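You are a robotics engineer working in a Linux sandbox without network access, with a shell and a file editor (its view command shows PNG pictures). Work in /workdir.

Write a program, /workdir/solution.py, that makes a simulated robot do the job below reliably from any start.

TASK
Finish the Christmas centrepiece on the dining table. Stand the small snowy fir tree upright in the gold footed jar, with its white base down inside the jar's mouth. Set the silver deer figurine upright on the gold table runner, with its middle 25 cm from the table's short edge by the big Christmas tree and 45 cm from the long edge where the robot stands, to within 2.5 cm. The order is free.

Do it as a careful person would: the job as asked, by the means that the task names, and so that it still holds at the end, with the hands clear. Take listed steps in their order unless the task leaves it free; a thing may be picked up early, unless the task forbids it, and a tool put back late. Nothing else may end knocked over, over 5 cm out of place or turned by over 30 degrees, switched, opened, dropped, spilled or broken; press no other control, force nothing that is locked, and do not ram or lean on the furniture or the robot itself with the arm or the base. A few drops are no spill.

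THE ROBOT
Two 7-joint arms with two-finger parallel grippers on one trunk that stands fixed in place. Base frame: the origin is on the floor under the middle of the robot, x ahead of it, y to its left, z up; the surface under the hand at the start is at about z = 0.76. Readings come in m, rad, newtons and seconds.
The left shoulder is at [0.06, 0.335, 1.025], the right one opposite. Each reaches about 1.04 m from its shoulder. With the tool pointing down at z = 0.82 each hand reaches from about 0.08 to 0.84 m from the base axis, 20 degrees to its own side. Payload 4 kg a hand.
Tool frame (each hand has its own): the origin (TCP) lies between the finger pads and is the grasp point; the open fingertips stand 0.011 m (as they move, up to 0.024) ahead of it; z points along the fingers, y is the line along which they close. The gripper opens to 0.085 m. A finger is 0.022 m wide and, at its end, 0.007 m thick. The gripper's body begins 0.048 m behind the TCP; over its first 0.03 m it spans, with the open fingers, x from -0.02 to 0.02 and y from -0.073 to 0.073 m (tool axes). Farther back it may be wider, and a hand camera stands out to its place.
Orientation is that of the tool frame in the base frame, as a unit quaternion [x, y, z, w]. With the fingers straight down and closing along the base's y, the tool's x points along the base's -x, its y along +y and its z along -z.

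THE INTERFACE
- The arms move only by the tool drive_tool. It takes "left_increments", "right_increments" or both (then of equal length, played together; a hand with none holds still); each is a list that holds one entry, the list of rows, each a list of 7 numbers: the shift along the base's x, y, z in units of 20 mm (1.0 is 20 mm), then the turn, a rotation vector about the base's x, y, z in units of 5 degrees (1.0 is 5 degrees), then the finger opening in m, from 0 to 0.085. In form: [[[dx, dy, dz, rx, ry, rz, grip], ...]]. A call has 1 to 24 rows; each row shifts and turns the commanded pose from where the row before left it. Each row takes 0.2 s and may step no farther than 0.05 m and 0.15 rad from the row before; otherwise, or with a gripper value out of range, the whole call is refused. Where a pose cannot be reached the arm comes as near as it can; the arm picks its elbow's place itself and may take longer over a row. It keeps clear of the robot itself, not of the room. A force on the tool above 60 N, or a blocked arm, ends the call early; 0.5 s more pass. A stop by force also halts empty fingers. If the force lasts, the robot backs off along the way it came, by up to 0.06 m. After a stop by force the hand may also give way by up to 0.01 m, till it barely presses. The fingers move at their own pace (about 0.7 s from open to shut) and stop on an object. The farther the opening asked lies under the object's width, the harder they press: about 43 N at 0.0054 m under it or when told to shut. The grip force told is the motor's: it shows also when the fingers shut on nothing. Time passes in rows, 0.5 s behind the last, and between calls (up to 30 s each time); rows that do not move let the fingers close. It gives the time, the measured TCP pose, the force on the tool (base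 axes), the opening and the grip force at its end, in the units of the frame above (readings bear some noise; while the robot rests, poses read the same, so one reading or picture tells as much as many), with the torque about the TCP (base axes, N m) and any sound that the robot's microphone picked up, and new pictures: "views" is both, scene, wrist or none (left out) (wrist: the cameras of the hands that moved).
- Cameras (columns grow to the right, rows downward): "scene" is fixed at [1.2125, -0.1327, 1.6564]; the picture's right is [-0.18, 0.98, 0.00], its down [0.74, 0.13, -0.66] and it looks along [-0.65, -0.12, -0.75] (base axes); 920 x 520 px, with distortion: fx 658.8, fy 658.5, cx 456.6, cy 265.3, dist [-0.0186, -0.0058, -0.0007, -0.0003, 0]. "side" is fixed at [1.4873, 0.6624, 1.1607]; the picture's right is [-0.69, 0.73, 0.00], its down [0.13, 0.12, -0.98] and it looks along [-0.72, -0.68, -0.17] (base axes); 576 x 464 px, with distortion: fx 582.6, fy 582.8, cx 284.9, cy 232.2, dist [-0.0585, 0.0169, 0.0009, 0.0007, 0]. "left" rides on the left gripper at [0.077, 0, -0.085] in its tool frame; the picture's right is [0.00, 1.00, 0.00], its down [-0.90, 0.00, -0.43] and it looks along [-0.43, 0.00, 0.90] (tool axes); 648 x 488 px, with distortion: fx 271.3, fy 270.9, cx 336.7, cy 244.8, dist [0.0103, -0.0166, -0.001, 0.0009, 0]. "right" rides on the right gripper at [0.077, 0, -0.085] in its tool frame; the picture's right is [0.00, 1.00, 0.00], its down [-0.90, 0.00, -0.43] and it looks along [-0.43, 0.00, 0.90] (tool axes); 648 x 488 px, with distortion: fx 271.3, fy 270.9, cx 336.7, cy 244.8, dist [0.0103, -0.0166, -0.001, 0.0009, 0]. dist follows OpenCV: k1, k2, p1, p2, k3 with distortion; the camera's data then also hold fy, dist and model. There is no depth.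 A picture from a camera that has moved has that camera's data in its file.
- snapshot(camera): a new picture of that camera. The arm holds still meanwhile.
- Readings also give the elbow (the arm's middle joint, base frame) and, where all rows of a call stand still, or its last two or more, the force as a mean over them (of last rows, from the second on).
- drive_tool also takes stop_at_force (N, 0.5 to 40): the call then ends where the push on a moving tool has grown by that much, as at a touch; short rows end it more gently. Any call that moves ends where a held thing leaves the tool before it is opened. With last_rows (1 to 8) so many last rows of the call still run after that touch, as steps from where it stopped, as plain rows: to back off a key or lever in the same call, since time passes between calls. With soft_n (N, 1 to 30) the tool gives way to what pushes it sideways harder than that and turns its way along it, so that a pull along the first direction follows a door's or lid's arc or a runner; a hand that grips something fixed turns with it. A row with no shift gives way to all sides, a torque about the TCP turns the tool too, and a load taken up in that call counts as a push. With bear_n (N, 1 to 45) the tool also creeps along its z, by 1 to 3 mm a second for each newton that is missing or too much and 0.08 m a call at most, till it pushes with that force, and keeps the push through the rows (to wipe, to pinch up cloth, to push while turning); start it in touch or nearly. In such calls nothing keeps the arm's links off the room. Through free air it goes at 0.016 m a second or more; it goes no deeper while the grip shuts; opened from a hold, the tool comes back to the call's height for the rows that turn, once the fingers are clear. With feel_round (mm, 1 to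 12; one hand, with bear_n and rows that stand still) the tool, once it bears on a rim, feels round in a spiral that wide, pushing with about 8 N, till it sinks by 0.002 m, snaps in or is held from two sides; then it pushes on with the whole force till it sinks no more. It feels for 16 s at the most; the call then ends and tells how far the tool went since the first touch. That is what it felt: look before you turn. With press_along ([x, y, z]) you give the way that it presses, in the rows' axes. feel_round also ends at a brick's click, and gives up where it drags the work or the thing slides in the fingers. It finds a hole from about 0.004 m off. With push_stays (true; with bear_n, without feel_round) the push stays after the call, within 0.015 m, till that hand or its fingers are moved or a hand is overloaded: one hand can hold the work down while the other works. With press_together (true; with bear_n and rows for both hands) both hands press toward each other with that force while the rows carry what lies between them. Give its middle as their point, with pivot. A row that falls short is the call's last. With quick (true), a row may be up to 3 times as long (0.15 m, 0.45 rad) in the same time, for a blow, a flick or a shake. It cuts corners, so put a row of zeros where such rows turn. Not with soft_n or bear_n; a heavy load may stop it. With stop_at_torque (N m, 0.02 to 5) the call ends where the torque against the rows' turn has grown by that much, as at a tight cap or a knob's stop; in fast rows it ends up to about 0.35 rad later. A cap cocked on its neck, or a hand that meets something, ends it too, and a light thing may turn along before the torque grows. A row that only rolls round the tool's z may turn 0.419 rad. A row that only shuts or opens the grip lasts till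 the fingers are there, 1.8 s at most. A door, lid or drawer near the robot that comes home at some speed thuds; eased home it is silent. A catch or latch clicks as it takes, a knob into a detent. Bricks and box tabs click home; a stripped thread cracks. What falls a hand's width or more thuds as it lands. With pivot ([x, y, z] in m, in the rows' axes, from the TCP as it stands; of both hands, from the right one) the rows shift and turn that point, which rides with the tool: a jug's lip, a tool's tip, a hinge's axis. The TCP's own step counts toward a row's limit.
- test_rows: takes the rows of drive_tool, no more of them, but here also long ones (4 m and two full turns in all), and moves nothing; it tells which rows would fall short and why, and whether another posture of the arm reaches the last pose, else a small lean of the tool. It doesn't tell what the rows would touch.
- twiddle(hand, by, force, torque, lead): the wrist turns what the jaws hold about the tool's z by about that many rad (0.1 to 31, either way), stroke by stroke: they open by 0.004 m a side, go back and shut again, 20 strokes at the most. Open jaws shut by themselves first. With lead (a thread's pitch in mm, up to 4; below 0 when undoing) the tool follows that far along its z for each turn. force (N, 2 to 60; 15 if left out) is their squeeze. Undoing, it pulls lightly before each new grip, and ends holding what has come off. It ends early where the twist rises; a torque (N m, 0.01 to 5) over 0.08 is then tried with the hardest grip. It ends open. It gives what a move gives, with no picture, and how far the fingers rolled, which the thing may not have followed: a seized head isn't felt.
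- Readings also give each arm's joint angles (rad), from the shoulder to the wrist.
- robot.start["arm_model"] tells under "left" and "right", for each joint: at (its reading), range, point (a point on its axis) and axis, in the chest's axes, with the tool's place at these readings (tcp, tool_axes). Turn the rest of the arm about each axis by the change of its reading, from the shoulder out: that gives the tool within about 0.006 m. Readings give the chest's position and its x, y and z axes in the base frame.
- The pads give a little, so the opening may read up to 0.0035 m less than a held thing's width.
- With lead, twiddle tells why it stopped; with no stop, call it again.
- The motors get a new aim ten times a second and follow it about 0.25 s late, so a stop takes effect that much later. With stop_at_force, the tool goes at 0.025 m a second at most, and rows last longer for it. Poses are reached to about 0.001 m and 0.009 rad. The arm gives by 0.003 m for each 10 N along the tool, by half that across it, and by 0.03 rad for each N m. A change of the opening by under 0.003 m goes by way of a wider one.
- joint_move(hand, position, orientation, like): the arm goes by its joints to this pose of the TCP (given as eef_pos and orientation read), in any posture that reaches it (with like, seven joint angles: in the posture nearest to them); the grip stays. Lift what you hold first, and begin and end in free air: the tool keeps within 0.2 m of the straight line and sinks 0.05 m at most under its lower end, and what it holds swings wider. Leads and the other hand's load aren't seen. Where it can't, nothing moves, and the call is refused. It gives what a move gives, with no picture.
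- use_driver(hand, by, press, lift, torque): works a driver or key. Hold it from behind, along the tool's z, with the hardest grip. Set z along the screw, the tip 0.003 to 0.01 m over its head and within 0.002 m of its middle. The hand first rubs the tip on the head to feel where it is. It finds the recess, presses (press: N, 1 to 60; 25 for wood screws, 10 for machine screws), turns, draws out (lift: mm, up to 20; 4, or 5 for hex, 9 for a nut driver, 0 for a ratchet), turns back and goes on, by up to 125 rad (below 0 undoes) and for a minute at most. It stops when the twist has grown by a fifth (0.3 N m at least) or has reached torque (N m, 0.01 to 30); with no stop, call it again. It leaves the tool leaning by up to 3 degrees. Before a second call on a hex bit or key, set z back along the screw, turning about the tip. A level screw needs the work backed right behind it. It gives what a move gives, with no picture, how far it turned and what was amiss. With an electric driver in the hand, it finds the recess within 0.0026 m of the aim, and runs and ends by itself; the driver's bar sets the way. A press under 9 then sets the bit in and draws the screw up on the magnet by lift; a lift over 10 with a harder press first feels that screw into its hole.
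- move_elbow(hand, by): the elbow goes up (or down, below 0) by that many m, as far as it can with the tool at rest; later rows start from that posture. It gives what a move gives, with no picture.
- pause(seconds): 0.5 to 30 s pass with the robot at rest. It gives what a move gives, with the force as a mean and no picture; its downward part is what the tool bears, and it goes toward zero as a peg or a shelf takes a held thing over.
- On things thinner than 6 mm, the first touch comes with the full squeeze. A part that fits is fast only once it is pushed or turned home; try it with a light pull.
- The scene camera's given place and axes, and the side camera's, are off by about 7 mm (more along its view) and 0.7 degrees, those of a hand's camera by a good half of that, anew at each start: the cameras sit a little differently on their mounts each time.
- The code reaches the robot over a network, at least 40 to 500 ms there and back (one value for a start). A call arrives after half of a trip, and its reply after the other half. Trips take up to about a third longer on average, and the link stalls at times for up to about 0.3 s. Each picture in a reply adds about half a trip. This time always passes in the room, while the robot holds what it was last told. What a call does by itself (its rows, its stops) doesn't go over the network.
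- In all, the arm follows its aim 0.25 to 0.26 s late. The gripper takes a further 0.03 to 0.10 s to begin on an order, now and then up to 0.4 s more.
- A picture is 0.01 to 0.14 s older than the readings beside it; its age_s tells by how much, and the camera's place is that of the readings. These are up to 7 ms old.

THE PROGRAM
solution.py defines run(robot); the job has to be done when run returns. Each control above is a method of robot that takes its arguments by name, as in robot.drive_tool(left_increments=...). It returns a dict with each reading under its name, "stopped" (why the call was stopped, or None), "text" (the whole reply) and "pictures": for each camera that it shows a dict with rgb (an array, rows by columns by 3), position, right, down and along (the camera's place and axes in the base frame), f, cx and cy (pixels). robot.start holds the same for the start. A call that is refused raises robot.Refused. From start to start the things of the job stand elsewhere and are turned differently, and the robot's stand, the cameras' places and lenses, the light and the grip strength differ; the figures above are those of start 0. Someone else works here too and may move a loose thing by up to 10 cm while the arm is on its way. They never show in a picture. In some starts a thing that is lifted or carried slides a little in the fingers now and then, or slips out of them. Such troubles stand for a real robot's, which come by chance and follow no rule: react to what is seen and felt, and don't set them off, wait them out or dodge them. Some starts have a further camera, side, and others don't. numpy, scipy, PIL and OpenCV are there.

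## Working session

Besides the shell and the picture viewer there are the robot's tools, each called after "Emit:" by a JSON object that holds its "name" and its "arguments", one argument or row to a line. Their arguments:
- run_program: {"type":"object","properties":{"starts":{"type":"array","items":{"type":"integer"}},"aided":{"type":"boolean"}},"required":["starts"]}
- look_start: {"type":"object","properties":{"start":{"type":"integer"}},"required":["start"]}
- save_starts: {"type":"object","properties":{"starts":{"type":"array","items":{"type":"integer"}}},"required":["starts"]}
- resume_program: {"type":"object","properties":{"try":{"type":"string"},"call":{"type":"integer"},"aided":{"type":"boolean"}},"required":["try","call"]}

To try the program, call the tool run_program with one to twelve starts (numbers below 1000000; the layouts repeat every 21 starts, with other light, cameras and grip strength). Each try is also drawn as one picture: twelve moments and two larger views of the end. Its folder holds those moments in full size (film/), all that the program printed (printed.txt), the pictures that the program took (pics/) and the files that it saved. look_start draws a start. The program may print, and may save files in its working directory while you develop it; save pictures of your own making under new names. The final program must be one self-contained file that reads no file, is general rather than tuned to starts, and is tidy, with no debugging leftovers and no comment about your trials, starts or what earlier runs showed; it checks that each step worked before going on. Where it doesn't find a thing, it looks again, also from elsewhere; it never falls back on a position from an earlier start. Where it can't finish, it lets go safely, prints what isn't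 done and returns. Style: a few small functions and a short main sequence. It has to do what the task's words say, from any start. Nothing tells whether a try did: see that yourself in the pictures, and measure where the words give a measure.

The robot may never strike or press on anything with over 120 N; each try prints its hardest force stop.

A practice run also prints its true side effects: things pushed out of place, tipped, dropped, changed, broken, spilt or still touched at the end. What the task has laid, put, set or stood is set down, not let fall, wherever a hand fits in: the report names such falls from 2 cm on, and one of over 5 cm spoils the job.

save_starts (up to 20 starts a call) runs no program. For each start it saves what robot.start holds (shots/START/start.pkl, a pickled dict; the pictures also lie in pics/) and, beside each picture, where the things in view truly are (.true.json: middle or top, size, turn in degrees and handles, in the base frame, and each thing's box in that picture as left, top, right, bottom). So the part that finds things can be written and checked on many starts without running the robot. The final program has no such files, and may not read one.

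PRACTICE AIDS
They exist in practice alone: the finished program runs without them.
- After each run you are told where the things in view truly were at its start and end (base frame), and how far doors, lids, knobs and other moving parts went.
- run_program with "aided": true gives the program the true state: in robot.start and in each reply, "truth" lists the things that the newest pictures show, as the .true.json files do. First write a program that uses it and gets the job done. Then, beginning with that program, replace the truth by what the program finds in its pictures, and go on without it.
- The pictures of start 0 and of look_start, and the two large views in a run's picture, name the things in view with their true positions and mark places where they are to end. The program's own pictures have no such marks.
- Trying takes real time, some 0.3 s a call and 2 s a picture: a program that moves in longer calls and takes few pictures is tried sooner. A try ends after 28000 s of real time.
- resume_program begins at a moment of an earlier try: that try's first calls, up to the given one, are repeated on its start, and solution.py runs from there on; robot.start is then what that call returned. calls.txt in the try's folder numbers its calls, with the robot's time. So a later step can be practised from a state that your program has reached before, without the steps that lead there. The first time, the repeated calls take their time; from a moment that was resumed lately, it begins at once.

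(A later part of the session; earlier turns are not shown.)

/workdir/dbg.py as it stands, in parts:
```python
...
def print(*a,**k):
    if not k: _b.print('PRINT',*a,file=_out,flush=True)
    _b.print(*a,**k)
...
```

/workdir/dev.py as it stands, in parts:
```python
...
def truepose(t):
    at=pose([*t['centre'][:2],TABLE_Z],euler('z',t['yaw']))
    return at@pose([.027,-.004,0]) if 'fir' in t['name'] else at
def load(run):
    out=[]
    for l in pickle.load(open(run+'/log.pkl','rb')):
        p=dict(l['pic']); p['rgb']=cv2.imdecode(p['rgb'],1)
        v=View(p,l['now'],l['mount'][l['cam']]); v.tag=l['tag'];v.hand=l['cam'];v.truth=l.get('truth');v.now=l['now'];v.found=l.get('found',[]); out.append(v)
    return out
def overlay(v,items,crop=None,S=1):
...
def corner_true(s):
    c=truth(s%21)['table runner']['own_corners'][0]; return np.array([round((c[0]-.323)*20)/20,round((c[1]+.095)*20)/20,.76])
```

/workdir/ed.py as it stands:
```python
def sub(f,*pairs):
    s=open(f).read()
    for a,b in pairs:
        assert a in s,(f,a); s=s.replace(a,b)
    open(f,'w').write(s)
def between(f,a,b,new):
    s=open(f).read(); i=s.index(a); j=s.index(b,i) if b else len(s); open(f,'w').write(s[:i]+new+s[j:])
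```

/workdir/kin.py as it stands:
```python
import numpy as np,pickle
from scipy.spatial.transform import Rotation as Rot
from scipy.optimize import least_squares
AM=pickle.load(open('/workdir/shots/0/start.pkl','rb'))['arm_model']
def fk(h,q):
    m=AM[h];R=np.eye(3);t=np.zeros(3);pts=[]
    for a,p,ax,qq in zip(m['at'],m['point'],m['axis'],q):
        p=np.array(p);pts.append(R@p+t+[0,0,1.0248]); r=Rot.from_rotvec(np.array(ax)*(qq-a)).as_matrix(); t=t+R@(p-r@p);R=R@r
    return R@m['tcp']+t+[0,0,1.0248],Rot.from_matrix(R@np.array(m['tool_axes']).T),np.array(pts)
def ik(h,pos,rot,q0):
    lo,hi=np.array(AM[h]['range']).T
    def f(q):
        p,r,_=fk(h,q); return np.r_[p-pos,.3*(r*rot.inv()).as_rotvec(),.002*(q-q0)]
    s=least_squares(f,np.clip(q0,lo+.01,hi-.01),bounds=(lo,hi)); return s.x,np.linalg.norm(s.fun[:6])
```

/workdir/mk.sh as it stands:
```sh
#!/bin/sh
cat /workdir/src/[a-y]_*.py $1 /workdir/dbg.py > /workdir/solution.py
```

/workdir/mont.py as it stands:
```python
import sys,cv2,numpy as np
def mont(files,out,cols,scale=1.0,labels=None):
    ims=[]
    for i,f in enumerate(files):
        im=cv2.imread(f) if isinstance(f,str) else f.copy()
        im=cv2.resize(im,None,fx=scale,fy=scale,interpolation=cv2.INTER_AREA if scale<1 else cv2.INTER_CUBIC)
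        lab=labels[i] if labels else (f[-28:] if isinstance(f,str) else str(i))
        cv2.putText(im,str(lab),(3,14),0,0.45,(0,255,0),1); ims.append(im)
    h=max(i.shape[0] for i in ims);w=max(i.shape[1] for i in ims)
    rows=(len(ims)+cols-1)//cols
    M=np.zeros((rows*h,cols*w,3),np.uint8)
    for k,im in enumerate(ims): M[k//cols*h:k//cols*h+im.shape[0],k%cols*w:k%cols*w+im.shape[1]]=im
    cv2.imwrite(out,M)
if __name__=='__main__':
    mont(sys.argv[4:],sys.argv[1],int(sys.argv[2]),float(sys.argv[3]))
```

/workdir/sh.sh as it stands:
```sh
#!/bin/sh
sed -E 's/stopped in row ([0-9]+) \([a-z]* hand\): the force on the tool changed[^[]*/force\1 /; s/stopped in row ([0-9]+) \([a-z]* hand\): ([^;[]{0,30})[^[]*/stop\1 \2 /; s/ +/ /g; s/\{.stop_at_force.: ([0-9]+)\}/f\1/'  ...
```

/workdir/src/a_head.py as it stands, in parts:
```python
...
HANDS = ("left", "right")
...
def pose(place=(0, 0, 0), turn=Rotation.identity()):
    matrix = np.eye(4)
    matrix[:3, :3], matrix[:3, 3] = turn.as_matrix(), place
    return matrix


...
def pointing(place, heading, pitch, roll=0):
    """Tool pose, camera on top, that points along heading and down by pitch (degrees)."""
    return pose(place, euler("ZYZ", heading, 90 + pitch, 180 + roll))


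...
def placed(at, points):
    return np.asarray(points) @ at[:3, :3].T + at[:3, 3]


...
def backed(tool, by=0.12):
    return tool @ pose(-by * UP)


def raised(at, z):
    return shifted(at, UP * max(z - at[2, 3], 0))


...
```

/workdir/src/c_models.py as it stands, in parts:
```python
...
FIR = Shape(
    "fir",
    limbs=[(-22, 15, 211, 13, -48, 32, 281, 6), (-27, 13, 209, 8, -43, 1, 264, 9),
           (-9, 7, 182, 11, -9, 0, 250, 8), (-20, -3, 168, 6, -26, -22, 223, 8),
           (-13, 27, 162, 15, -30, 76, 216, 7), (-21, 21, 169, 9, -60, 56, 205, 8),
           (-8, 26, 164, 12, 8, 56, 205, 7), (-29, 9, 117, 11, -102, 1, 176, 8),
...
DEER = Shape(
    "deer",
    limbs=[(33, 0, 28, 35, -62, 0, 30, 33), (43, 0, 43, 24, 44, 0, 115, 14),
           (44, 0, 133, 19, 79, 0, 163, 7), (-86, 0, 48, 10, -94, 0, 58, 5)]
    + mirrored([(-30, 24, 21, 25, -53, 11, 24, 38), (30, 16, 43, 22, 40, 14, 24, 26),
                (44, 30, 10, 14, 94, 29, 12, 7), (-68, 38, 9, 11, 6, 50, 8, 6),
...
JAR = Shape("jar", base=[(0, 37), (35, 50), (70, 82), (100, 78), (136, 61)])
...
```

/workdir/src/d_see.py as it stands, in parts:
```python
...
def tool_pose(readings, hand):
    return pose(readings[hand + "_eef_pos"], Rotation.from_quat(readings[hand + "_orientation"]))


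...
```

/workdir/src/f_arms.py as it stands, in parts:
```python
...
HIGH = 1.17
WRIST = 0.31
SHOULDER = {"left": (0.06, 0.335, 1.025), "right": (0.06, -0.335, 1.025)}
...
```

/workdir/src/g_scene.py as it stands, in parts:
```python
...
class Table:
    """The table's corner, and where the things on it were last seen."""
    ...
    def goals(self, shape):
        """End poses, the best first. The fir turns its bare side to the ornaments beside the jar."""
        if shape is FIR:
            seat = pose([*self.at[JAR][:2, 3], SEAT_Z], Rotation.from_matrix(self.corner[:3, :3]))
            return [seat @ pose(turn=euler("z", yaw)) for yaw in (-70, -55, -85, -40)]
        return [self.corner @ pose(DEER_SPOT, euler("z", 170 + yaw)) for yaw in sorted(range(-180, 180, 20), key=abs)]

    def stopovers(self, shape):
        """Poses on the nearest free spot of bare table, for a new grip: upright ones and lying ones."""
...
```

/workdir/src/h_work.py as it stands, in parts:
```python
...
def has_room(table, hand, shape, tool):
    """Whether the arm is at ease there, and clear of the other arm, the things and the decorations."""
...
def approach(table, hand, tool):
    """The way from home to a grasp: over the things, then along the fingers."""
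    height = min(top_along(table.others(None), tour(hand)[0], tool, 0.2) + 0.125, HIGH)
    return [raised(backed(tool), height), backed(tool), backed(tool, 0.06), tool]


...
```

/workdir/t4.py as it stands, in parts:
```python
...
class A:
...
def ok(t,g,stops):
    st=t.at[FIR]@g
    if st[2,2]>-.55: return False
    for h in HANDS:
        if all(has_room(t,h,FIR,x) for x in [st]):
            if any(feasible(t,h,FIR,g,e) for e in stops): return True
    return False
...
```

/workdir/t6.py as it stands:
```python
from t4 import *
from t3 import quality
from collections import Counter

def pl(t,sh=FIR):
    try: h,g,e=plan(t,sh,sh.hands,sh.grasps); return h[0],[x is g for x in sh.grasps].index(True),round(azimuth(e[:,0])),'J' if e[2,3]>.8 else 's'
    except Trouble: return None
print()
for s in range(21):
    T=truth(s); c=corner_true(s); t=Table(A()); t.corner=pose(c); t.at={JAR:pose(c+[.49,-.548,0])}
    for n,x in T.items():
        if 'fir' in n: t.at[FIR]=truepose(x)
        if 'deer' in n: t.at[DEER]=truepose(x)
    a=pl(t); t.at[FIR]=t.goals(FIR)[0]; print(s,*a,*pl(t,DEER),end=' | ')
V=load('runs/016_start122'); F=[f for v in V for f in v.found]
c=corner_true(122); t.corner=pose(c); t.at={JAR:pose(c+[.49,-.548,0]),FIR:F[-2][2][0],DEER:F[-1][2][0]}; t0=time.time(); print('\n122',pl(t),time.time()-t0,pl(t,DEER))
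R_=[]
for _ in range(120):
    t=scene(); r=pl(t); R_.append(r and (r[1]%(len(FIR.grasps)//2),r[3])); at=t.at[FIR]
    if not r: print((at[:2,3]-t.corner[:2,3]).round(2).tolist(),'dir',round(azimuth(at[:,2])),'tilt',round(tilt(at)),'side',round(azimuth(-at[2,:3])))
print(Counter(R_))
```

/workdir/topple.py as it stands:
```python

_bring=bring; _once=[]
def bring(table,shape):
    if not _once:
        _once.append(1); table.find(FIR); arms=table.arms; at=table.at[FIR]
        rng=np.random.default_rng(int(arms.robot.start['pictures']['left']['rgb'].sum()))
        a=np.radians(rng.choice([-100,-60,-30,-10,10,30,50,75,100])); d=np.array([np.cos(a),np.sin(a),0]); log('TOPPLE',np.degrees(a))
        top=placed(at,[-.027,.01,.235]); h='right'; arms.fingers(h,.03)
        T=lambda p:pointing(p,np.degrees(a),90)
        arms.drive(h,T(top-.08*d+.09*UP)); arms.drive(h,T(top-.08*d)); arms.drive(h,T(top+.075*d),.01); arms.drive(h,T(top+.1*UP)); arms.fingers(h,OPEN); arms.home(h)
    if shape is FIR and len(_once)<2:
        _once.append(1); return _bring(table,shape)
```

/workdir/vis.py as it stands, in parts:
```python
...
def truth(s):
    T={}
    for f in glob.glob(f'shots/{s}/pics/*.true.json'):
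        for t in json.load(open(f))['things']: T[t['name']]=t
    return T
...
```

```bash
cd /workdir; python - <<'E'
from ed import *
between('src/c_models.py','    grasps=[  #','DEER = ','''    grasps=[  # (x, y, z, heading, pitch, roll), the firmest first: the crown, its tip, then side branches
        (-27, 10, 232, 70, 45), (-27, 10, 232, 55, 45), (-27, 10, 232, 85, 45), (-27, 10, 232, 40, 45),
        (-27, 10, 231, 75, 72), (-27, 10, 218, 170, 60), (-26, 9, 240, 75, 25), (-26, 10, 230, 105, 30),
        (-27, 10, 228, 215, 45), (-27, 10, 228, 175, 45), (-25, 2, 230, 195, 30), (-22, 9, 225, 255, 30),
        (-25, 8, 235, 55, 15), (-27, 10, 245, 105, 15), (-25, 2, 230, 195, 15), (-27, 10, 245, 255, 15),
        (-32, 10, 250, 225, 15), (-34, 10, 257, 150, 15), (-29, 11, 255, 285, 15), (-27, 10, 240, 85, 90),
        (-27, 10, 229, 170, 75), (-27, 10, 205, 278, 45), (-34, 14, 257, 5, 15), (-35, 8, 257, 320, 15),
        (-63, -76, 174, 90, 45, -75), (-63, -76, 174, 15, 15, 45), (-63, -76, 174, 30, 15, 30),
        (28, 98, 166, 240, 60, -30), (28, 98, 166, 270, 15, -15), (28, 98, 166, 270, 45, 45),
        (26, 89, 161, 240, 15, 30), (28, 98, 166, 225, -15, 30), (-15, -84, 175, 180, 15, -45),
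        (-96, 2, 171, 330, -30, 30)])
''')
E
cat > t8.py <<'E'
from t4 import *
C=pickle.load(open('cands.pkl','rb'))
G=[pointing(np.array(c[1:4])/1000,c[4],c[5],c[6]) for c in C]
for s in (0,1,11):
    V=load('runs/017_start%d'%s); F=[f for v in V for f in v.found]; t=Table(A())
    c=corner_true(s); t.corner=pose(c); t.at={JAR:pose(c+[.49,-.548,0])}
    for f in F: t.at[FIR if f[0]=='fir' else DEER]=f[2][0]
    a,b=t.stopovers(FIR); at=t.at[FIR]
    print(s,[i for i,g in enumerate(FIR.grasps) if ok(t,g,a)],[i for i,g in enumerate(FIR.grasps) if ok(t,g,b)])
    if s==1: print([np.round(c[:8]).astype(int).tolist() for c,gg in zip(C,G) if ok(t,gg,b)][:12])
for s in (9,19):
    T=truth(s); c=corner_true(s); t=Table(A()); t.corner=pose(c); t.at={JAR:pose(c+[.49,-.548,0])}
    for n,x in T.items():
        if 'fir' in n: t.at[FIR]=truepose(x)
        if 'deer' in n: t.at[DEER]=truepose(x)
    for h in HANDS: print(s,h,[(has_room(t,h,FIR,x),norm(backed(x,WRIST)[:3,3]-SHOULDER[h]).round(3)) for x in approach(t,h,t.at[FIR]@FIR.grasps[0])+[t.goals(FIR)[0]@FIR.grasps[0]]])
E
python t8.py | sed 's/np.float64//g; s/np\.//g'; grep -m1 PLAN runs/015_start114/out.txt runs/016_start124/out.txt
```

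```text
0 [17, 32, 51, 66] [17, 32, 51, 66]
1 [] [33, 67]
[[7, -96, 2, 171, -30, -45, 30, 11], [7, -96, 2, 171, -30, -30, 30, 8], [7, -96, 2, 171, -15, 0, 30, 10], [15, -63, -76, 174, 15, -30, 15, 9], [-1, -35, 14, 265, -15, -15, 0, 11], [-1, -34, 14, 260, 0, -15, 0, 16]]
11 [17, 32, 51, 66] [17, 31, 32, 51, 65, 66]
9 left [(True, (0.681)), (True, (0.636)), (True, (0.629)), (True, (0.629)), (False_, (0.76))]
9 right [(False_, (0.732)), (True, (0.691)), (True, (0.644)), (True, (0.599)), (True, (0.592))]
19 left [(False_, (1.011)), (False_, (0.981)), (False_, (0.934)), (False_, (0.888)), (False_, (0.76))]
19 right [(False_, (0.736)), (True, (0.694)), (True, (0.641)), (True, (0.59)), (True, (0.592))]
runs/015_start114/out.txt:PLAN fir right grasp [-0.027  0.01   0.232] hd 85 p 45 end [ 0.789 -0.197  0.822] yaw -70 tilt 0.0
runs/016_start124/out.txt:PLAN fir right grasp [-0.027  0.01   0.231] hd 75 p 72 end [ 0.51  -0.222  0.76 ] yaw -30 tilt 0.0
```

```bash
cd /workdir; python - <<'E'
from ed import *
sub('src/c_models.py',("        (-96, 2, 171, 330, -30, 30)])","        (-34, 14, 258, 0, -15), (-96, 2, 171, 330, -30, 30)])"))
sub('src/h_work.py',("[raised(backed(tool), height), backed(tool),","[raised(backed(tool, 0.06), height), backed(tool),"),("tool, 0.2) + 0.125, HIGH)","tool, 0.2) + 0.125, HIGH)"))
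E
sed -i 's/range(120)/range(0)/' t6.py; python t6.py; ./mk.sh topple.py
```

```text
0 r 0 -70 J l 0 170 s | 1 r 0 -70 J l 0 170 s | 2 r 0 -70 J l 0 170 s | 3 r 0 -70 J l 0 170 s | 4 r 0 -70 J l 0 170 s | 5 r 0 -70 J l 0 170 s | 6 r 1 -70 J l 0 170 s | 7 r 0 -70 J l 0 170 s | 8 r 3 -55 J l 0 170 s | 9 r 0 -70 J l 0 170 s | 10 r 0 -70 J l 0 170 s | 11 r 0 -70 J l 0 170 s | 12 r 0 -70 J l 0 170 s | 13 r 0 -70 J l 0 170 s | 14 r 0 -70 J l 0 170 s | 15 r 1 -70 J l 0 170 s | 16 r 0 -70 J l 0 170 s | 17 r 0 -70 J l 0 170 s | 18 r 0 -70 J l 0 170 s | 19 r 0 -70 J l 0 170 s | 20 r 0 -70 J l 0 170 s | 
122 ('r', 24, -30, 's') 0.1945033073425293 None
Counter()
```

Emit:
{"name": "run_program", "arguments": {
  "starts": [0,1,11,6,9,17],
  "aided": true
}}

```text
start 0: the program ran to its end; ended at 865 s after 602 calls; force stops 0; side effects: none; picture: runs/018_start0/film.png
truly, at the start (base frame, m): small snowy fir tree middle [0.553, -0.172, 0.905], turned -90.0 degrees; jar top [0.84, -0.198, 0.803], turned -90.0 degrees; deer figurine middle [0.418, 0.036, 0.844], turned -90.0 degrees; table runner middle [0.846, -0.663, 0.761], its own corners [[0.673, 0.255, 0.761], [0.672, -1.577, 0.761], [1.017, -1.579, 0.761], [1.017, 0.252, 0.761]], 100% lying open; glitter bauble middle [0.496, 0.463, 1.035], turned -11.0 degrees; hammered ball ornament middle [0.716, -0.447, 0.798], turned -120.0 degrees; jar lid middle [0.77, -0.307, 0.816], turned -50.0 degrees
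truly, at the end (base frame, m): small snowy fir tree middle [0.834, -0.169, 0.968], turned -70.0 degrees; deer figurine middle [0.385, -0.002, 0.844], turned -107.0 degrees; table runner middle [0.846, -0.663, 0.761], its own corners [[0.673, 0.255, 0.761], [0.672, -1.577, 0.761], [1.017, -1.579, 0.761], [1.017, 0.252, 0.761]], 100% lying open
Trying again: the fir is not in the fingers

start 1: the program ran to its end; ended at 765 s after 487 calls; force stops 0; side effects: none; picture: runs/018_start1/film.png
truly, at the start (base frame, m): small snowy fir tree middle [0.453, -0.172, 0.905], turned -90.0 degrees; deer figurine middle [0.309, 0.179, 0.844], turned -90.0 degrees; table runner middle [0.746, -0.663, 0.761], its own corners [[0.572, 0.255, 0.761], [0.572, -1.576, 0.761], [0.917, -1.579, 0.761], [0.917, 0.252, 0.761]], 100% lying open; glitter bauble middle [0.396, 0.463, 1.035], turned -11.0 degrees; jar lid middle [0.67, -0.307, 0.816], turned -50.0 degrees; footed jar middle [0.74, -0.198, 0.829], turned -90.0 degrees; pine sprig middle [0.781, -0.353, 0.913], turned -115.0 degrees; hammered ball ornament middle [0.616, -0.447, 0.798], turned -120.0 degrees
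truly, at the end (base frame, m): small snowy fir tree middle [0.733, -0.169, 0.968], turned -70.0 degrees; deer figurine middle [0.309, 0.179, 0.844], turned -90.0 degrees; table runner middle [0.746, -0.663, 0.761], its own corners [[0.572, 0.255, 0.761], [0.572, -1.576, 0.761], [0.917, -1.579, 0.761], [0.917, 0.252, 0.761]], 100% lying open; glitter bauble middle [0.396, 0.463, 1.035], turned -11.0 degrees; bauble middle [0.532, 0.601, 1.322], turned 10.0 degrees; bauble middle [0.302, 0.613, 1.229], turned -31.0 degrees; glitter bauble middle [0.37, 0.613, 1.346], turned -20.0 degrees
Trying again: the fir is not where it was expected
Trying again: the fir has moved

start 11: the program ran to its end; ended at 1106 s after 725 calls; force stops 0; side effects: chair was pushed out of place; picture: runs/018_start11/film.png
truly, at the start (base frame, m): small snowy fir tree middle [0.502, -0.173, 0.905], turned -90.0 degrees; jar top [0.79, -0.198, 0.803], turned -90.0 degrees; deer figurine middle [0.367, 0.028, 0.844], turned -90.0 degrees; table runner middle [0.796, -0.663, 0.761], its own corners [[0.623, 0.255, 0.761], [0.622, -1.577, 0.761], [0.967, -1.579, 0.761], [0.967, 0.252, 0.761]], 100% lying open; glitter bauble middle [0.446, 0.463, 1.035], turned -11.0 degrees; jar lid middle [0.72, -0.307, 0.816], turned -50.0 degrees; footed jar middle [0.79, -0.198, 0.829], turned -90.0 degrees; hammered ball ornament middle [0.666, -0.447, 0.798], turned -120.0 degrees; pine sprig middle [0.831, -0.353, 0.913], turned -115.0 degrees; tuft of snow batting middle [0.816, -0.382, 0.823]; toy sleigh middle [0.807, -0.399, 0.831], turned -115.0 degrees
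truly, at the end (base frame, m): small snowy fir tree middle [0.783, -0.172, 0.968], turned -70.0 degrees; deer figurine middle [0.367, 0.028, 0.844], turned -90.0 degrees; table runner middle [0.796, -0.663, 0.761], its own corners [[0.623, 0.255, 0.761], [0.622, -1.577, 0.761], [0.967, -1.579, 0.761], [0.967, 0.252, 0.761]], 100% lying open; glitter bauble middle [0.446, 0.463, 1.035], turned -11.0 degrees; bauble middle [0.352, 0.613, 1.229], turned -31.0 degrees; glitter bauble middle [0.42, 0.613, 1.346], turned -20.0 degrees
Trying again: the fir could not be carried

start 6: the program ran to its end; ended at 530 s after 337 calls; force stops 0; side effects: none; picture: runs/018_start6/film.png
truly, at the start (base frame, m): small snowy fir tree middle [0.342, -0.176, 0.905], turned 175.0 degrees; deer figurine middle [0.308, 0.136, 0.844], turned -90.0 degrees; table runner middle [0.746, -0.613, 0.761], its own corners [[0.573, 0.305, 0.761], [0.572, -1.527, 0.761], [0.917, -1.529, 0.761], [0.917, 0.302, 0.761]], 100% lying open; hammered ball ornament middle [0.616, -0.397, 0.798], turned -120.0 degrees; jar lid middle [0.67, -0.257, 0.816], turned -50.0 degrees; pine sprig middle [0.781, -0.303, 0.913], turned -115.0 degrees; glitter bauble middle [0.396, 0.513, 1.035], turned -11.0 degrees; footed jar middle [0.74, -0.148, 0.829], turned -90.0 degrees; tuft of snow batting middle [0.766, -0.332, 0.823]; toy sleigh middle [0.757, -0.349, 0.831], turned -115.0 degrees; marbled platter middle [0.704, -0.559, 0.986], turned -87.0 degrees; plate easel middle [0.677, -0.56, 0.925], turned -87.0 degrees
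truly, at the end (base frame, m): small snowy fir tree middle [0.742, -0.118, 0.968], turned -86.0 degrees; deer figurine middle [0.308, 0.136, 0.844], turned -90.0 degrees; table runner middle [0.746, -0.613, 0.761], its own corners [[0.573, 0.305, 0.761], [0.572, -1.527, 0.761], [0.917, -1.529, 0.761], [0.917, 0.302, 0.761]], 100% lying open; glitter bauble middle [0.396, 0.513, 1.035], turned -11.0 degrees

start 9: the program ran to its end; ended at 1783 s after 875 calls; force stops 0; side effects: none; picture: runs/018_start9/film.png
truly, at the start (base frame, m): small snowy fir tree middle [0.478, -0.232, 0.905], turned -176.0 degrees; deer figurine middle [0.392, 0.143, 0.844], turned -90.0 degrees; table runner middle [0.796, -0.663, 0.761], its own corners [[0.623, 0.255, 0.761], [0.622, -1.577, 0.761], [0.967, -1.579, 0.761], [0.967, 0.252, 0.761]], 100% lying open; glitter bauble middle [0.446, 0.463, 1.035], turned -11.0 degrees; bauble middle [0.344, 0.561, 0.912], turned -28.0 degrees
truly, at the end (base frame, m): small snowy fir tree middle [0.777, -0.172, 0.968], turned -55.0 degrees; deer figurine middle [0.392, 0.143, 0.844], turned -90.0 degrees; table runner middle [0.796, -0.663, 0.761], its own corners [[0.623, 0.255, 0.761], [0.622, -1.577, 0.761], [0.967, -1.579, 0.761], [0.967, 0.252, 0.761]], 100% lying open; glitter bauble middle [0.446, 0.463, 1.035], turned -11.0 degrees
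Trying again: the fir is not where it was expected
Trying again: the fir is not where it was expected
Trying again: the fir is not where it was expected
Trying again: the fir is not where it was expected
Trying again: the fir is not where it was expected

start 17: the program ran to its end; ended at 551 s after 335 calls; force stops 0; side effects: none; picture: runs/018_start17/film.png
truly, at the start (base frame, m): small snowy fir tree middle [0.469, -0.217, 0.905], turned -84.0 degrees; jar top [0.84, -0.198, 0.803], turned -90.0 degrees; deer figurine middle [0.451, 0.02, 0.844], turned -90.0 degrees; table runner middle [0.846, -0.663, 0.761], its own corners [[0.673, 0.255, 0.761], [0.672, -1.577, 0.761], [1.017, -1.579, 0.761], [1.017, 0.252, 0.761]], 100% lying open; glitter bauble middle [0.496, 0.463, 1.035], turned -11.0 degrees; hammered ball ornament middle [0.716, -0.447, 0.798], turned -120.0 degrees; jar lid middle [0.77, -0.307, 0.816], turned -50.0 degrees; pine sprig middle [0.881, -0.353, 0.913], turned -115.0 degrees; footed jar middle [0.84, -0.198, 0.829], turned -90.0 degrees; tuft of snow batting middle [0.866, -0.382, 0.823]; marbled platter middle [0.804, -0.609, 0.986], turned -87.0 degrees; toy sleigh middle [0.857, -0.399, 0.831], turned -115.0 degrees; plate easel middle [0.777, -0.61, 0.925], turned -87.0 degrees
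truly, at the end (base frame, m): small snowy fir tree middle [0.834, -0.171, 0.968], turned -70.0 degrees; deer figurine middle [0.451, 0.02, 0.844], turned -90.0 degrees; table runner middle [0.846, -0.663, 0.761], its own corners [[0.673, 0.255, 0.761], [0.672, -1.577, 0.761], [1.017, -1.579, 0.761], [1.017, 0.252, 0.761]], 100% lying open; glitter bauble middle [0.496, 0.463, 1.035], turned -11.0 degrees
```

```bash
cd /workdir; sed -n '/TOPPLE/,$p' runs/018_start11/out.txt | grep -E "PLAN|PRINT|FAIL" | head -12 | ./sh.sh 190;  sed -n '/TOPPLE/,$p' runs/018_start11/out.txt | grep -E "HELD" | sed -n '1,6p;12p' | ./sh.sh 110; echo; sed -n '/TOPPLE/,$p' runs/018_start9/out.txt | grep -E "PLAN|PRINT|LOCATE" | grep -B3 -A2 PRINT | head -22| ./sh.sh 110
```

```text
PLAN fir left grasp [-0.027 0.01 0.228] hd 175 p 45 end [ 0.51 -0.252 0.76 ] yaw 90 tilt 0.0
PLAN fir left grasp [-0.007 0.003 0.233] hd 165 p 55 end [ 0.51 -0.252 0.76 ] yaw 90 tilt 0.0
 309 left [ 0.65 -0.153 1.01 ] hd -114 p 56 FAIL None [ 7.6 48.3 -12.9 0.8 7.1 17. ] F [-0.1, -0.3, -1.1] gap 0.0523 q [ 0.4 1.2 -0.3 0. -0.4 1.7 -0.2] (0.005, 3) 
 318 left [ 0.631 -0.18 1.016] hd -116 p 57 FAIL None [ 18.1 62.3 -15.8 0.6 9. 21. ] F [-0.3, -0.2, -0.5] gap 0.0523 q [ 0.4 1.2 -0.1 0. -0.5 1.8 -0.1] (0.005, 3) 
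 327 left [ 0.622 -0.187 1.018] hd -116 p 57 FAIL None [ 17.5 54.9 -13.9 0.4 7.8 19.7] F [0.5, 0.2, -1.4] gap 0.0523 q [ 0.4 1.2 0.1 0. -0.7 1.7 -0.1] (0.005, 3) 
 335 left [ 0.592 -0.222 1.026] hd -120 p 60 FAIL None [ 42. 83.8 -21. 0.8 14.4 31.8] F [0.0, -0.1, -0.7] gap 0.0523 q [ 0.4 1.2 0.1 0. -0.8 1.8 -0. ] (0.005, 3) 
 345 left [ 0.588 -0.223 1.026] hd -120 p 60 FAIL None [ 31.7 68.5 -17.9 0.1 11.1 26.5] F [0.1, 0.0, -0.8] gap 0.0523 q [ 0.5 1.2 0.5 0. -1.1 1.8 0.1] (0.005, 3) 
 365 left [ 0.577 -0.229 1.027] hd -120 p 60 FAIL None [ 32.1 63.1 -16.3 -0.1 10.5 24.5] F [0.2, 0.1, -0.9] gap 0.0509 q [ 0.5 1.2 0.6 0. -1.2 1.8 0.2] (0.005, 3) 
 375 left [ 0.57 -0.234 1.027] hd -123 p 60 FAIL None [ 28.5 56.8 -14.3 -0. 8.6 23.4] F [-0.7, -0.4, -0.5] gap 0.0509 q [ 0.5 1.2 0.9 0. -1.5 1.8 0.2] (0.005, 3) 
 384 left [ 0.563 -0.237 1.027] hd -123 p 60 FAIL None [ 24.6 49.8 -12.8 -0.2 7.5 21.4] F [-1.1, -0.3, -0.7] gap 0.0154 q [ 0.6 1.2 1.2 0. -1.8 1.8 0.3] (0.005, 3) 
 391 left [ 0.587 -0.187 1.049] hd -112 p 57 FAIL None [ -1.6 1.6 -21.6 -0.5 -0.2 0.3] F [-0.4, 0.3, -1.5] gap 0.0154 q [ 0.6 1.2 1.2 0. -1.8 1.8 0.3] (0.008, None) 
 398 left [ 0.586 -0.186 1.049] hd -111 p 56 FAIL None [ -0.8 1.1 -13.9 -0.2 -0.3 0.1] F [0.4, 0.1, -0.3] gap 0.0154 q [ 0.6 1.2 1.2 0. -1.8 1.8 0.3] (0.008, None) 
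HELD 206 fir [ 0.532 -0.146 0.795] yaw -158 tilt 63.4 | grasp [-0.008 0.004 0.234] hd 165 p 55 0.0537 24.4 -0.
HELD 244 fir [ 0.551 -0.13 0.793] yaw -149 tilt 47.5 | grasp [-0.023 -0.004 0.234] hd 149 p 68 0.0534 25.5 -1.
HELD 267 fir [ 0.55 -0.131 0.828] yaw -149 tilt 48.2 | grasp [-0.022 -0.005 0.234] hd 149 p 67 0.0534 25.4 -0.
HELD 292 fir [ 0.542 -0.157 0.818] yaw -180 tilt 38.4 | grasp [-0.023 -0.005 0.233] hd 142 p 67 0.0523 23.1 -0
HELD 313 fir [ 0.53 -0.175 0.815] yaw 166 tilt 33.5 | grasp [-0.023 -0.005 0.233] hd 143 p 67 0.0523 23.6 -0.5
HELD 322 fir [ 0.525 -0.179 0.811] yaw 161 tilt 31.0 | grasp [-0.024 -0.005 0.233] hd 142 p 67 0.0523 23.5 -0.
HELD 388 fir [ 0.482 -0.221 0.776] yaw 147 tilt 23.5 | grasp [-0.007 -0.003 0.262] hd 140 p 66 0.0154 25.6 -0.

LOCATE fir 3 [ 0.469 -0.375 0.832] yaw -1 tilt 40.8 q 0.68 15.7s
LOCATE fir 2 [ 0.481 -0.354 0.827] yaw 8 tilt 31.1 q 0.56 9.4s
LOCATE fir 3 [ 0.486 -0.375 0.805] yaw 11 tilt 24.8 q 0.49 14.7s
PRINT Trying again: the fir is not where it was expected
LOCATE fir 4 [ 0.477 -0.278 0.821] yaw 115 tilt 93.8 q 0.87 2.2s
PLAN fir right grasp [-0.034 0.014 0.257] hd 5 p 15 end [ 0.51 -0.402 0.76 ] yaw 30 tilt 0.0
--
PLAN fir right grasp [-0.035 0.015 0.256] hd 1 p 26 end [ 0.51 -0.402 0.76 ] yaw 30 tilt 0.0
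LOCATE fir 2 [ 0.475 -0.296 0.822] yaw -164 tilt 75.4 q 0.50 12.7s
LOCATE fir 3 [ 0.476 -0.309 0.814] yaw 142 tilt 74.4 q 0.57 16.9s
PRINT Trying again: the fir is not where it was expected
LOCATE fir 4 [ 0.494 -0.293 0.824] yaw 106 tilt 94.7 q 0.88 1.9s
PLAN fir right grasp [-0.035 0.008 0.257] hd -40 p 15 end [ 0.51 -0.402 0.76 ] yaw 90 tilt 0.0
--
LOCATE fir 2 [ 0.51 -0.403 0.76 ] yaw -0 tilt 0.3 q 0.82 0.3s
LOCATE fir 2 [ 0.5 -0.404 0.81 ] yaw 4 tilt 3.2 q 0.49 9.7s
LOCATE fir 3 [ 0.495 -0.394 0.809] yaw 4 tilt 5.3 q 0.47 15.3s
PRINT Trying again: the fir is not where it was expected
LOCATE fir 4 [ 0.497 -0.4 0.759] yaw -0 tilt 1.1 q 0.83 1.9s
PLAN fir right grasp [-0.027 0.01 0.232] hd 55 p 45 end [ 0.791 -0.198 0.822] yaw -70 tilt 0.0
--
LOCATE fir 2 [ 0.499 -0.399 0.759] yaw 0 tilt 0.4 q 0.81 0.3s
```

View /workdir/runs/018_start11/film.png

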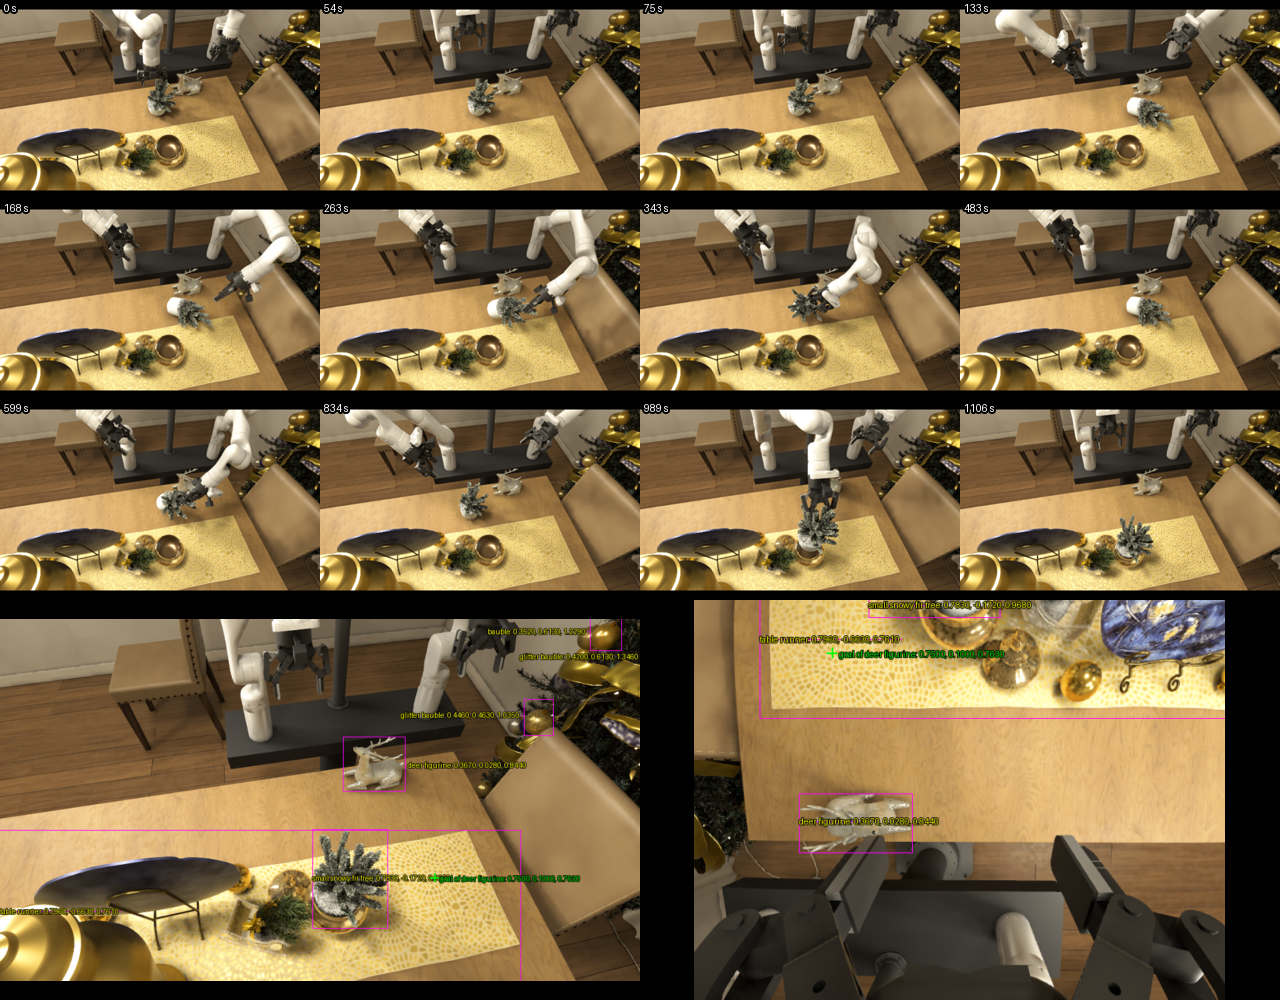

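```bash
cd /workdir; cat > t1.py <<'E'
from dev import *
np.set_printoptions(precision=3)
V=load('runs/018_start11')
for v in V:
    if 160<v.now['t']<210 and v.hand=='left': print(v.now['t'],backed(tool_pose(v.now,'left'),WRIST)[:3,3]-corner_true(11),v.now['left_elbow'])
V=load('runs/018_start9')
ims=[];n=0
for i,v in enumerate(V):
    if v.found and v.found[0][1]==3 and v.found[0][2][1]<.58:
        n+=1
        if n in(1,3):
          at=v.found[0][2][0]
          for w in V[i-2:i+1]: ims.append(overlay(w,[(FIR,at)],330))
cv2.imwrite('v/a.png',np.vstack([np.hstack(ims[:3]),np.hstack(ims[3:6])]))
E
python t1.py;  sed -n '/TOPPLE/,$p' runs/018_start0/out.txt | grep -E "PLAN|PRINT|HELD|FAIL" | grep -B7 -m1 PRINT | ./sh.sh 120
```

```text
167.9 [ 0.362 -0.102  0.542] [0.3572, 0.3309, 1.3212]
179.3 [ 0.363 -0.064  0.437] [0.3778, 0.3579, 1.3026]
188.0 [ 0.369 -0.094  0.384] [0.3962, 0.3462, 1.2769]
196.6 [ 0.361 -0.136  0.342] [0.4092, 0.3197, 1.2595]
205.6 [ 0.359 -0.136  0.383] [0.3977, 0.319, 1.2765]
PLAN fir left grasp [-0.027 0.01 0.228] hd -145 p 45 end [ 0.56 -0.252 0.76 ] yaw 60 tilt 0.0
HELD 226 fir [ 0.607 -0.126 0.809] yaw -123 tilt 70.7 | grasp [-0.002 0.033 0.224] hd -134 p 40 0.0151 42.7 -0.07 q 0.81
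PLAN fir left grasp [-0.002 0.033 0.224] hd -134 p 40 end [ 0.56 -0.252 0.76 ] yaw 30 tilt 0.0
HELD 235 fir [ 0.598 -0.104 0.796] yaw -117 tilt 60.0 | grasp [0.006 0.032 0.225] hd -127 p 51 0.0151 43.2 -0.01 q 0.81
HELD 242 fir [ 0.59 -0.084 0.802] yaw -115 tilt 50.4 | grasp [0.003 0.033 0.228] hd -117 p 59 0.0151 43.2 -1.0 q 0.81
HELD 249 fir [ 0.591 -0.083 0.826] yaw -115 tilt 50.0 | grasp [0.003 0.034 0.228] hd -116 p 59 0.0151 42.4 -0.71 q 0.81
 257 left [0.519 0.008 0.999] hd -103 p 59 FAIL force5 [ 8.6 15.8 2.3 0.1 -3.9 -6.1] F [-0.5, 0.9, 7.2] gap 0.0001 q [ 0
PRINT Trying again: the fir is not in the fingers
```

View /workdir/v/a.png

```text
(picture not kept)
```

```bash
cd /workdir; cat > t1.py <<'E'
from dev import *
fs=sorted(glob.glob('runs/018_start11/film/*.png')); I=[cv2.imread(f) for f in fs]; print([f.split('/')[-1] for f in fs],I[0].shape)
d=lambda i:cv2.resize(np.clip(cv2.absdiff(I[i],I[0]).astype(int)*4,0,255).astype(np.uint8),(400,226))
cv2.imwrite('v/a.png',np.vstack([np.hstack([d(i) for i in r]) for r in ((2,3,4),(5,6,7),(8,9,11))]))
T=KDTree(FIR.points); n=len(FIR.grasps)//2
print([(int(T.query(placed(g,[.077,0,-.085]))[0]*1000),int(T.query(placed(h,[.077,0,-.085]))[0]*1000)) for g,h in zip(FIR.grasps[:n],FIR.grasps[n:])])
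T=KDTree(DEER.points); print([int(T.query(placed(g,[.077,0,-.085]))[0]*1000) for g in DEER.grasps])
V=load('runs/018_start11')
print({t['name'] for v in V for t in v.truth or []})
last=None
for v in V:
    c=[(np.round(t.get('centre',t.get('top')),2).tolist(),t.get('size')) for t in v.truth or [] if 'chair' in t['name']]
    if c and c!=last: print(v.now['t'],c); last=c
E
python t1.py | head -20
```

```text
['00_0s.png', '01_54s.png', '02_75s.png', '03_133s.png', '04_168s.png', '05_263s.png', '06_343s.png', '07_483s.png', '08_599s.png', '09_834s.png', '10_989s.png', '11_1106s.png'] (400, 640, 3)
[(67, 54), (67, 56), (68, 50), (66, 69), (62, 82), (46, 73), (80, 27), (74, 20), (63, 61), (65, 64), (78, 59), (58, 34), (73, 9), (89, 7), (82, 43), (74, 32), (85, 31), (101, 33), (74, 37), (69, 82), (54, 79), (40, 42), (83, 36), (75, 48), (99, 65), (99, 82), (100, 104), (75, 102), (102, 107), (58, 103), (92, 103), (102, 99), (97, 44), (88, 5), (100, 49)]
[76, 78, 75, 69, 48, 48, 57, 59, 55, 53, 77, 77]
{'domed urn lid', 'dining chair', 'plate easel', 'small snowy fir tree', 'toy sleigh', 'footed jar', 'tuft of snow batting', 'hammered ball ornament', 'glitter bauble', 'jar', 'deer figurine', 'jar lid', 'marbled platter', 'bauble', 'table runner', 'pine sprig'}
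177.0 [([0.72, 0.19, 0.53], [0.581, 0.449, 1.053])]
538.0 [([0.76, 0.22, 0.53], [0.581, 0.449, 1.053])]
```

View /workdir/v/a.png

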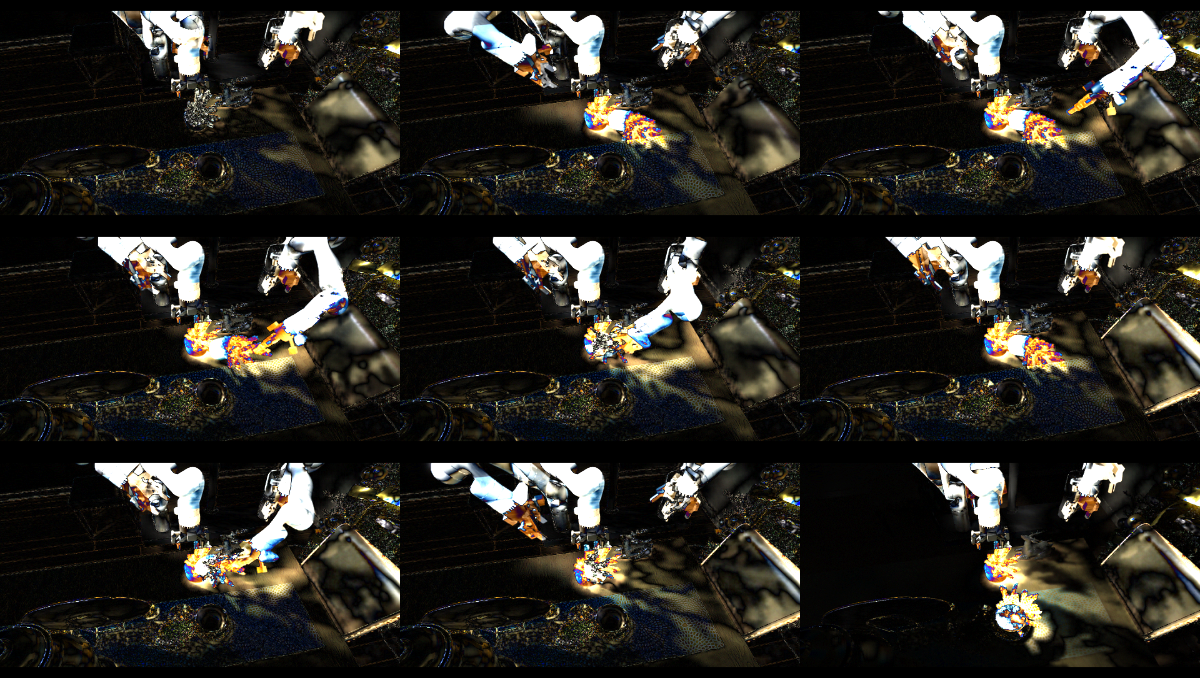

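```bash
cd /workdir; awk '$1+0>425 && $1+0<486 && $2=="left"' runs/018_start11/out.txt | ./sh.sh 200; cat > t1.py <<'E'
import re,glob,numpy as np
from kin import fk
from dev import corner_true
np.set_printoptions(precision=2,suppress=True)
for l in open('runs/018_start11/out.txt'):
    m=re.match(r'\s+(\d+) left .* q \[(.*?)\]',l)
    if m and 425<int(m[1])<486:
        p=fk('left',np.array(m[2].split(),float))[2]; print(m[1],'elbow',p[3],'wrist',p[5])
for f in sorted(glob.glob('runs/01[5-8]*/out.txt')):
    s=int(f.split('start')[1].split('/')[0]); c=corner_true(s); E={'left':[],'right':[]}
    for l in open(f):
        m=re.match(r'\s+(\d+) (left|right) .* q \[(.*?)\]',l)
        if m: E[m[2]].append(fk(m[2],np.array(m[3].split(),float))[2][3])
    a,b=np.array(E['left']),np.array(E['right']); print(f[5:-8].replace('_start',':'),'%.2f %.2f %.2f'%(a[:,2].min(),a[:,1].max()-c[1],b[:,2].min()),end=' | ')
E
python t1.py
```

```text
 431 left [ 0.541 -0.239 1.058] hd -122 p 61 FAIL None [13.3 31.8 -8.5 0.1 7.2 19.5] F [0.5, 0.3, -1.6] gap 0.0147 q [ 0.6 1.2 1.5 0. -2.1 1.8 0.6] (0.005, 3) 
 438 left [ 0.537 -0.239 1.058] hd -122 p 61 FAIL None [15.3 30.3 -9.5 -0.1 7.3 19.5] F [0.1, -0.4, -0.1] gap 0.0147 q [ 0.6 1.2 1.6 0. -2.1 1.8 0.6] (0.005, 3) 
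 445 left [ 0.553 -0.209 1.095] hd -113 p 58 FAIL None [ -1.8 0.4 -37.3 -0.5 -0.1 -0.1] F [0.9, -0.1, -1.0] gap 0.0147 q [ 0.6 1.1 1.5 0. -2.1 1.8 0.6] (0.005,) 
 465 left [0.652 0.064 0.953] hd -104 p 27 OK [-4.2 4.5 -2.2 0.4 0.1 0.3] F [0.0, 0.3, -1.3] gap 0.0154 q [ 0.2 1.1 0.5 0.9 -1.4 1.8 0.2] (0.005,) 
 472 left [0.652 0.064 0.873] hd -104 p 27 FAIL force3 [-3.2 4. 5.1 0.1 -0.1 0.1] F [0.2, -0.2, 1.5] gap 0.0149 q [ 0.2 1.2 0.5 1. -1.5 1.8 0.3] (0.003, 6) 
 473 left [0.649 0.068 0.878] hd -104 p 27 OK [-0.5 0.1 -0.7 0.4 -0. 0.1] F [-0.4, -0.3, -0.8] gap 0.0851 q [ 0.2 1.2 0.5 1. -1.5 1.8 0.3] () 
 476 left [0.676 0.171 0.933] hd -104 p 27 FAIL None [-2.6 -7.6 2.5 0.1 -0.2 -0.7] F [1.2, -0.1, -0.3] gap 0.0848 q [-0. 1.2 0.4 0.7 -1.3 1.9 0.2] (0.01,) 
 479 left [0.589 0.182 1.2 ] hd -105 p 27 FAIL None [ 0.3 9.1 -2.9 0.1 0.2 0.6] F [0.4, -0.2, 0.1] gap 0.0848 q [-0.2 0.8 -0.1 0.7 -1. 2. -0.2] () 
 483 left SWING [0.42 0.22 1.2 ] hd 0 p 70 None [ 0. 0.1 -0.7 -0.1 -0.1 -0.1] q [ 0.2 -0.1 -0.2 1.5 0.1 1.4 -0.4]
431 elbow [0.39 0.12 1.17] wrist [ 0.64 -0.05  1.28]
438 elbow [0.39 0.12 1.17] wrist [ 0.64 -0.05  1.28]
445 elbow [0.38 0.13 1.21] wrist [ 0.61 -0.03  1.35]
465 elbow [0.43 0.26 1.21] wrist [0.72 0.32 1.11]
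472 elbow [0.45 0.26 1.17] wrist [0.71 0.33 1.02]
473 elbow [0.45 0.26 1.17] wrist [0.71 0.33 1.02]
476 elbow [0.45 0.34 1.17] wrist [0.75 0.41 1.09]
479 elbow [0.35 0.4  1.32] wrist [0.67 0.43 1.34]
483 elbow [0.02 0.34 1.44] wrist [0.3  0.22 1.5 ]
015:105 1.21 0.07 1.32 | 015:106 1.29 0.13 1.35 | 015:107 1.22 0.02 1.32 | 015:108 1.26 0.10 1.35 | 015:109 1.26 0.05 1.35 | 015:110 1.26 0.07 1.22 | 015:111 1.29 0.09 1.26 | 015:112 1.29 0.04 1.32 | 015:113 1.29 0.07 1.32 | 015:114 1.25 0.10 1.28 | 015:115 1.26 0.05 1.32 | 016:115 1.26 -0.01 1.35 | 016:116 1.26 0.07 1.35 | 016:117 1.29 0.14 1.35 | 016:118 1.29 0.05 1.32 | 016:119 1.29 0.12 1.32 | 016:120 1.29 0.02 1.31 | 016:121 1.26 0.06 1.29 | 016:122 1.35 0.01 1.39 | 016:123 1.26 0.07 1.32 | 016:124 1.26 0.07 1.31 | 016:125 1.22 0.05 1.28 | 017:0 1.32 0.04 1.35 | 017:1 1.37 0.04 1.39 | 017:10 1.34 -0.03 1.32 | 017:11 1.35 0.01 1.37 | 017:14 1.34 0.04 1.32 | 017:15 1.10 0.20 1.32 | 017:3 1.31 0.16 1.35 | 017:7 1.35 -0.00 1.31 | 018:0 1.32 0.02 1.32 | 018:1 1.25 0.01 1.32 | 018:11 1.17 0.05 1.35 | 018:17 1.21 0.01 1.32 | 018:6 1.29 0.02 1.32 | 018:9 1.34 0.01 1.25 | 
```

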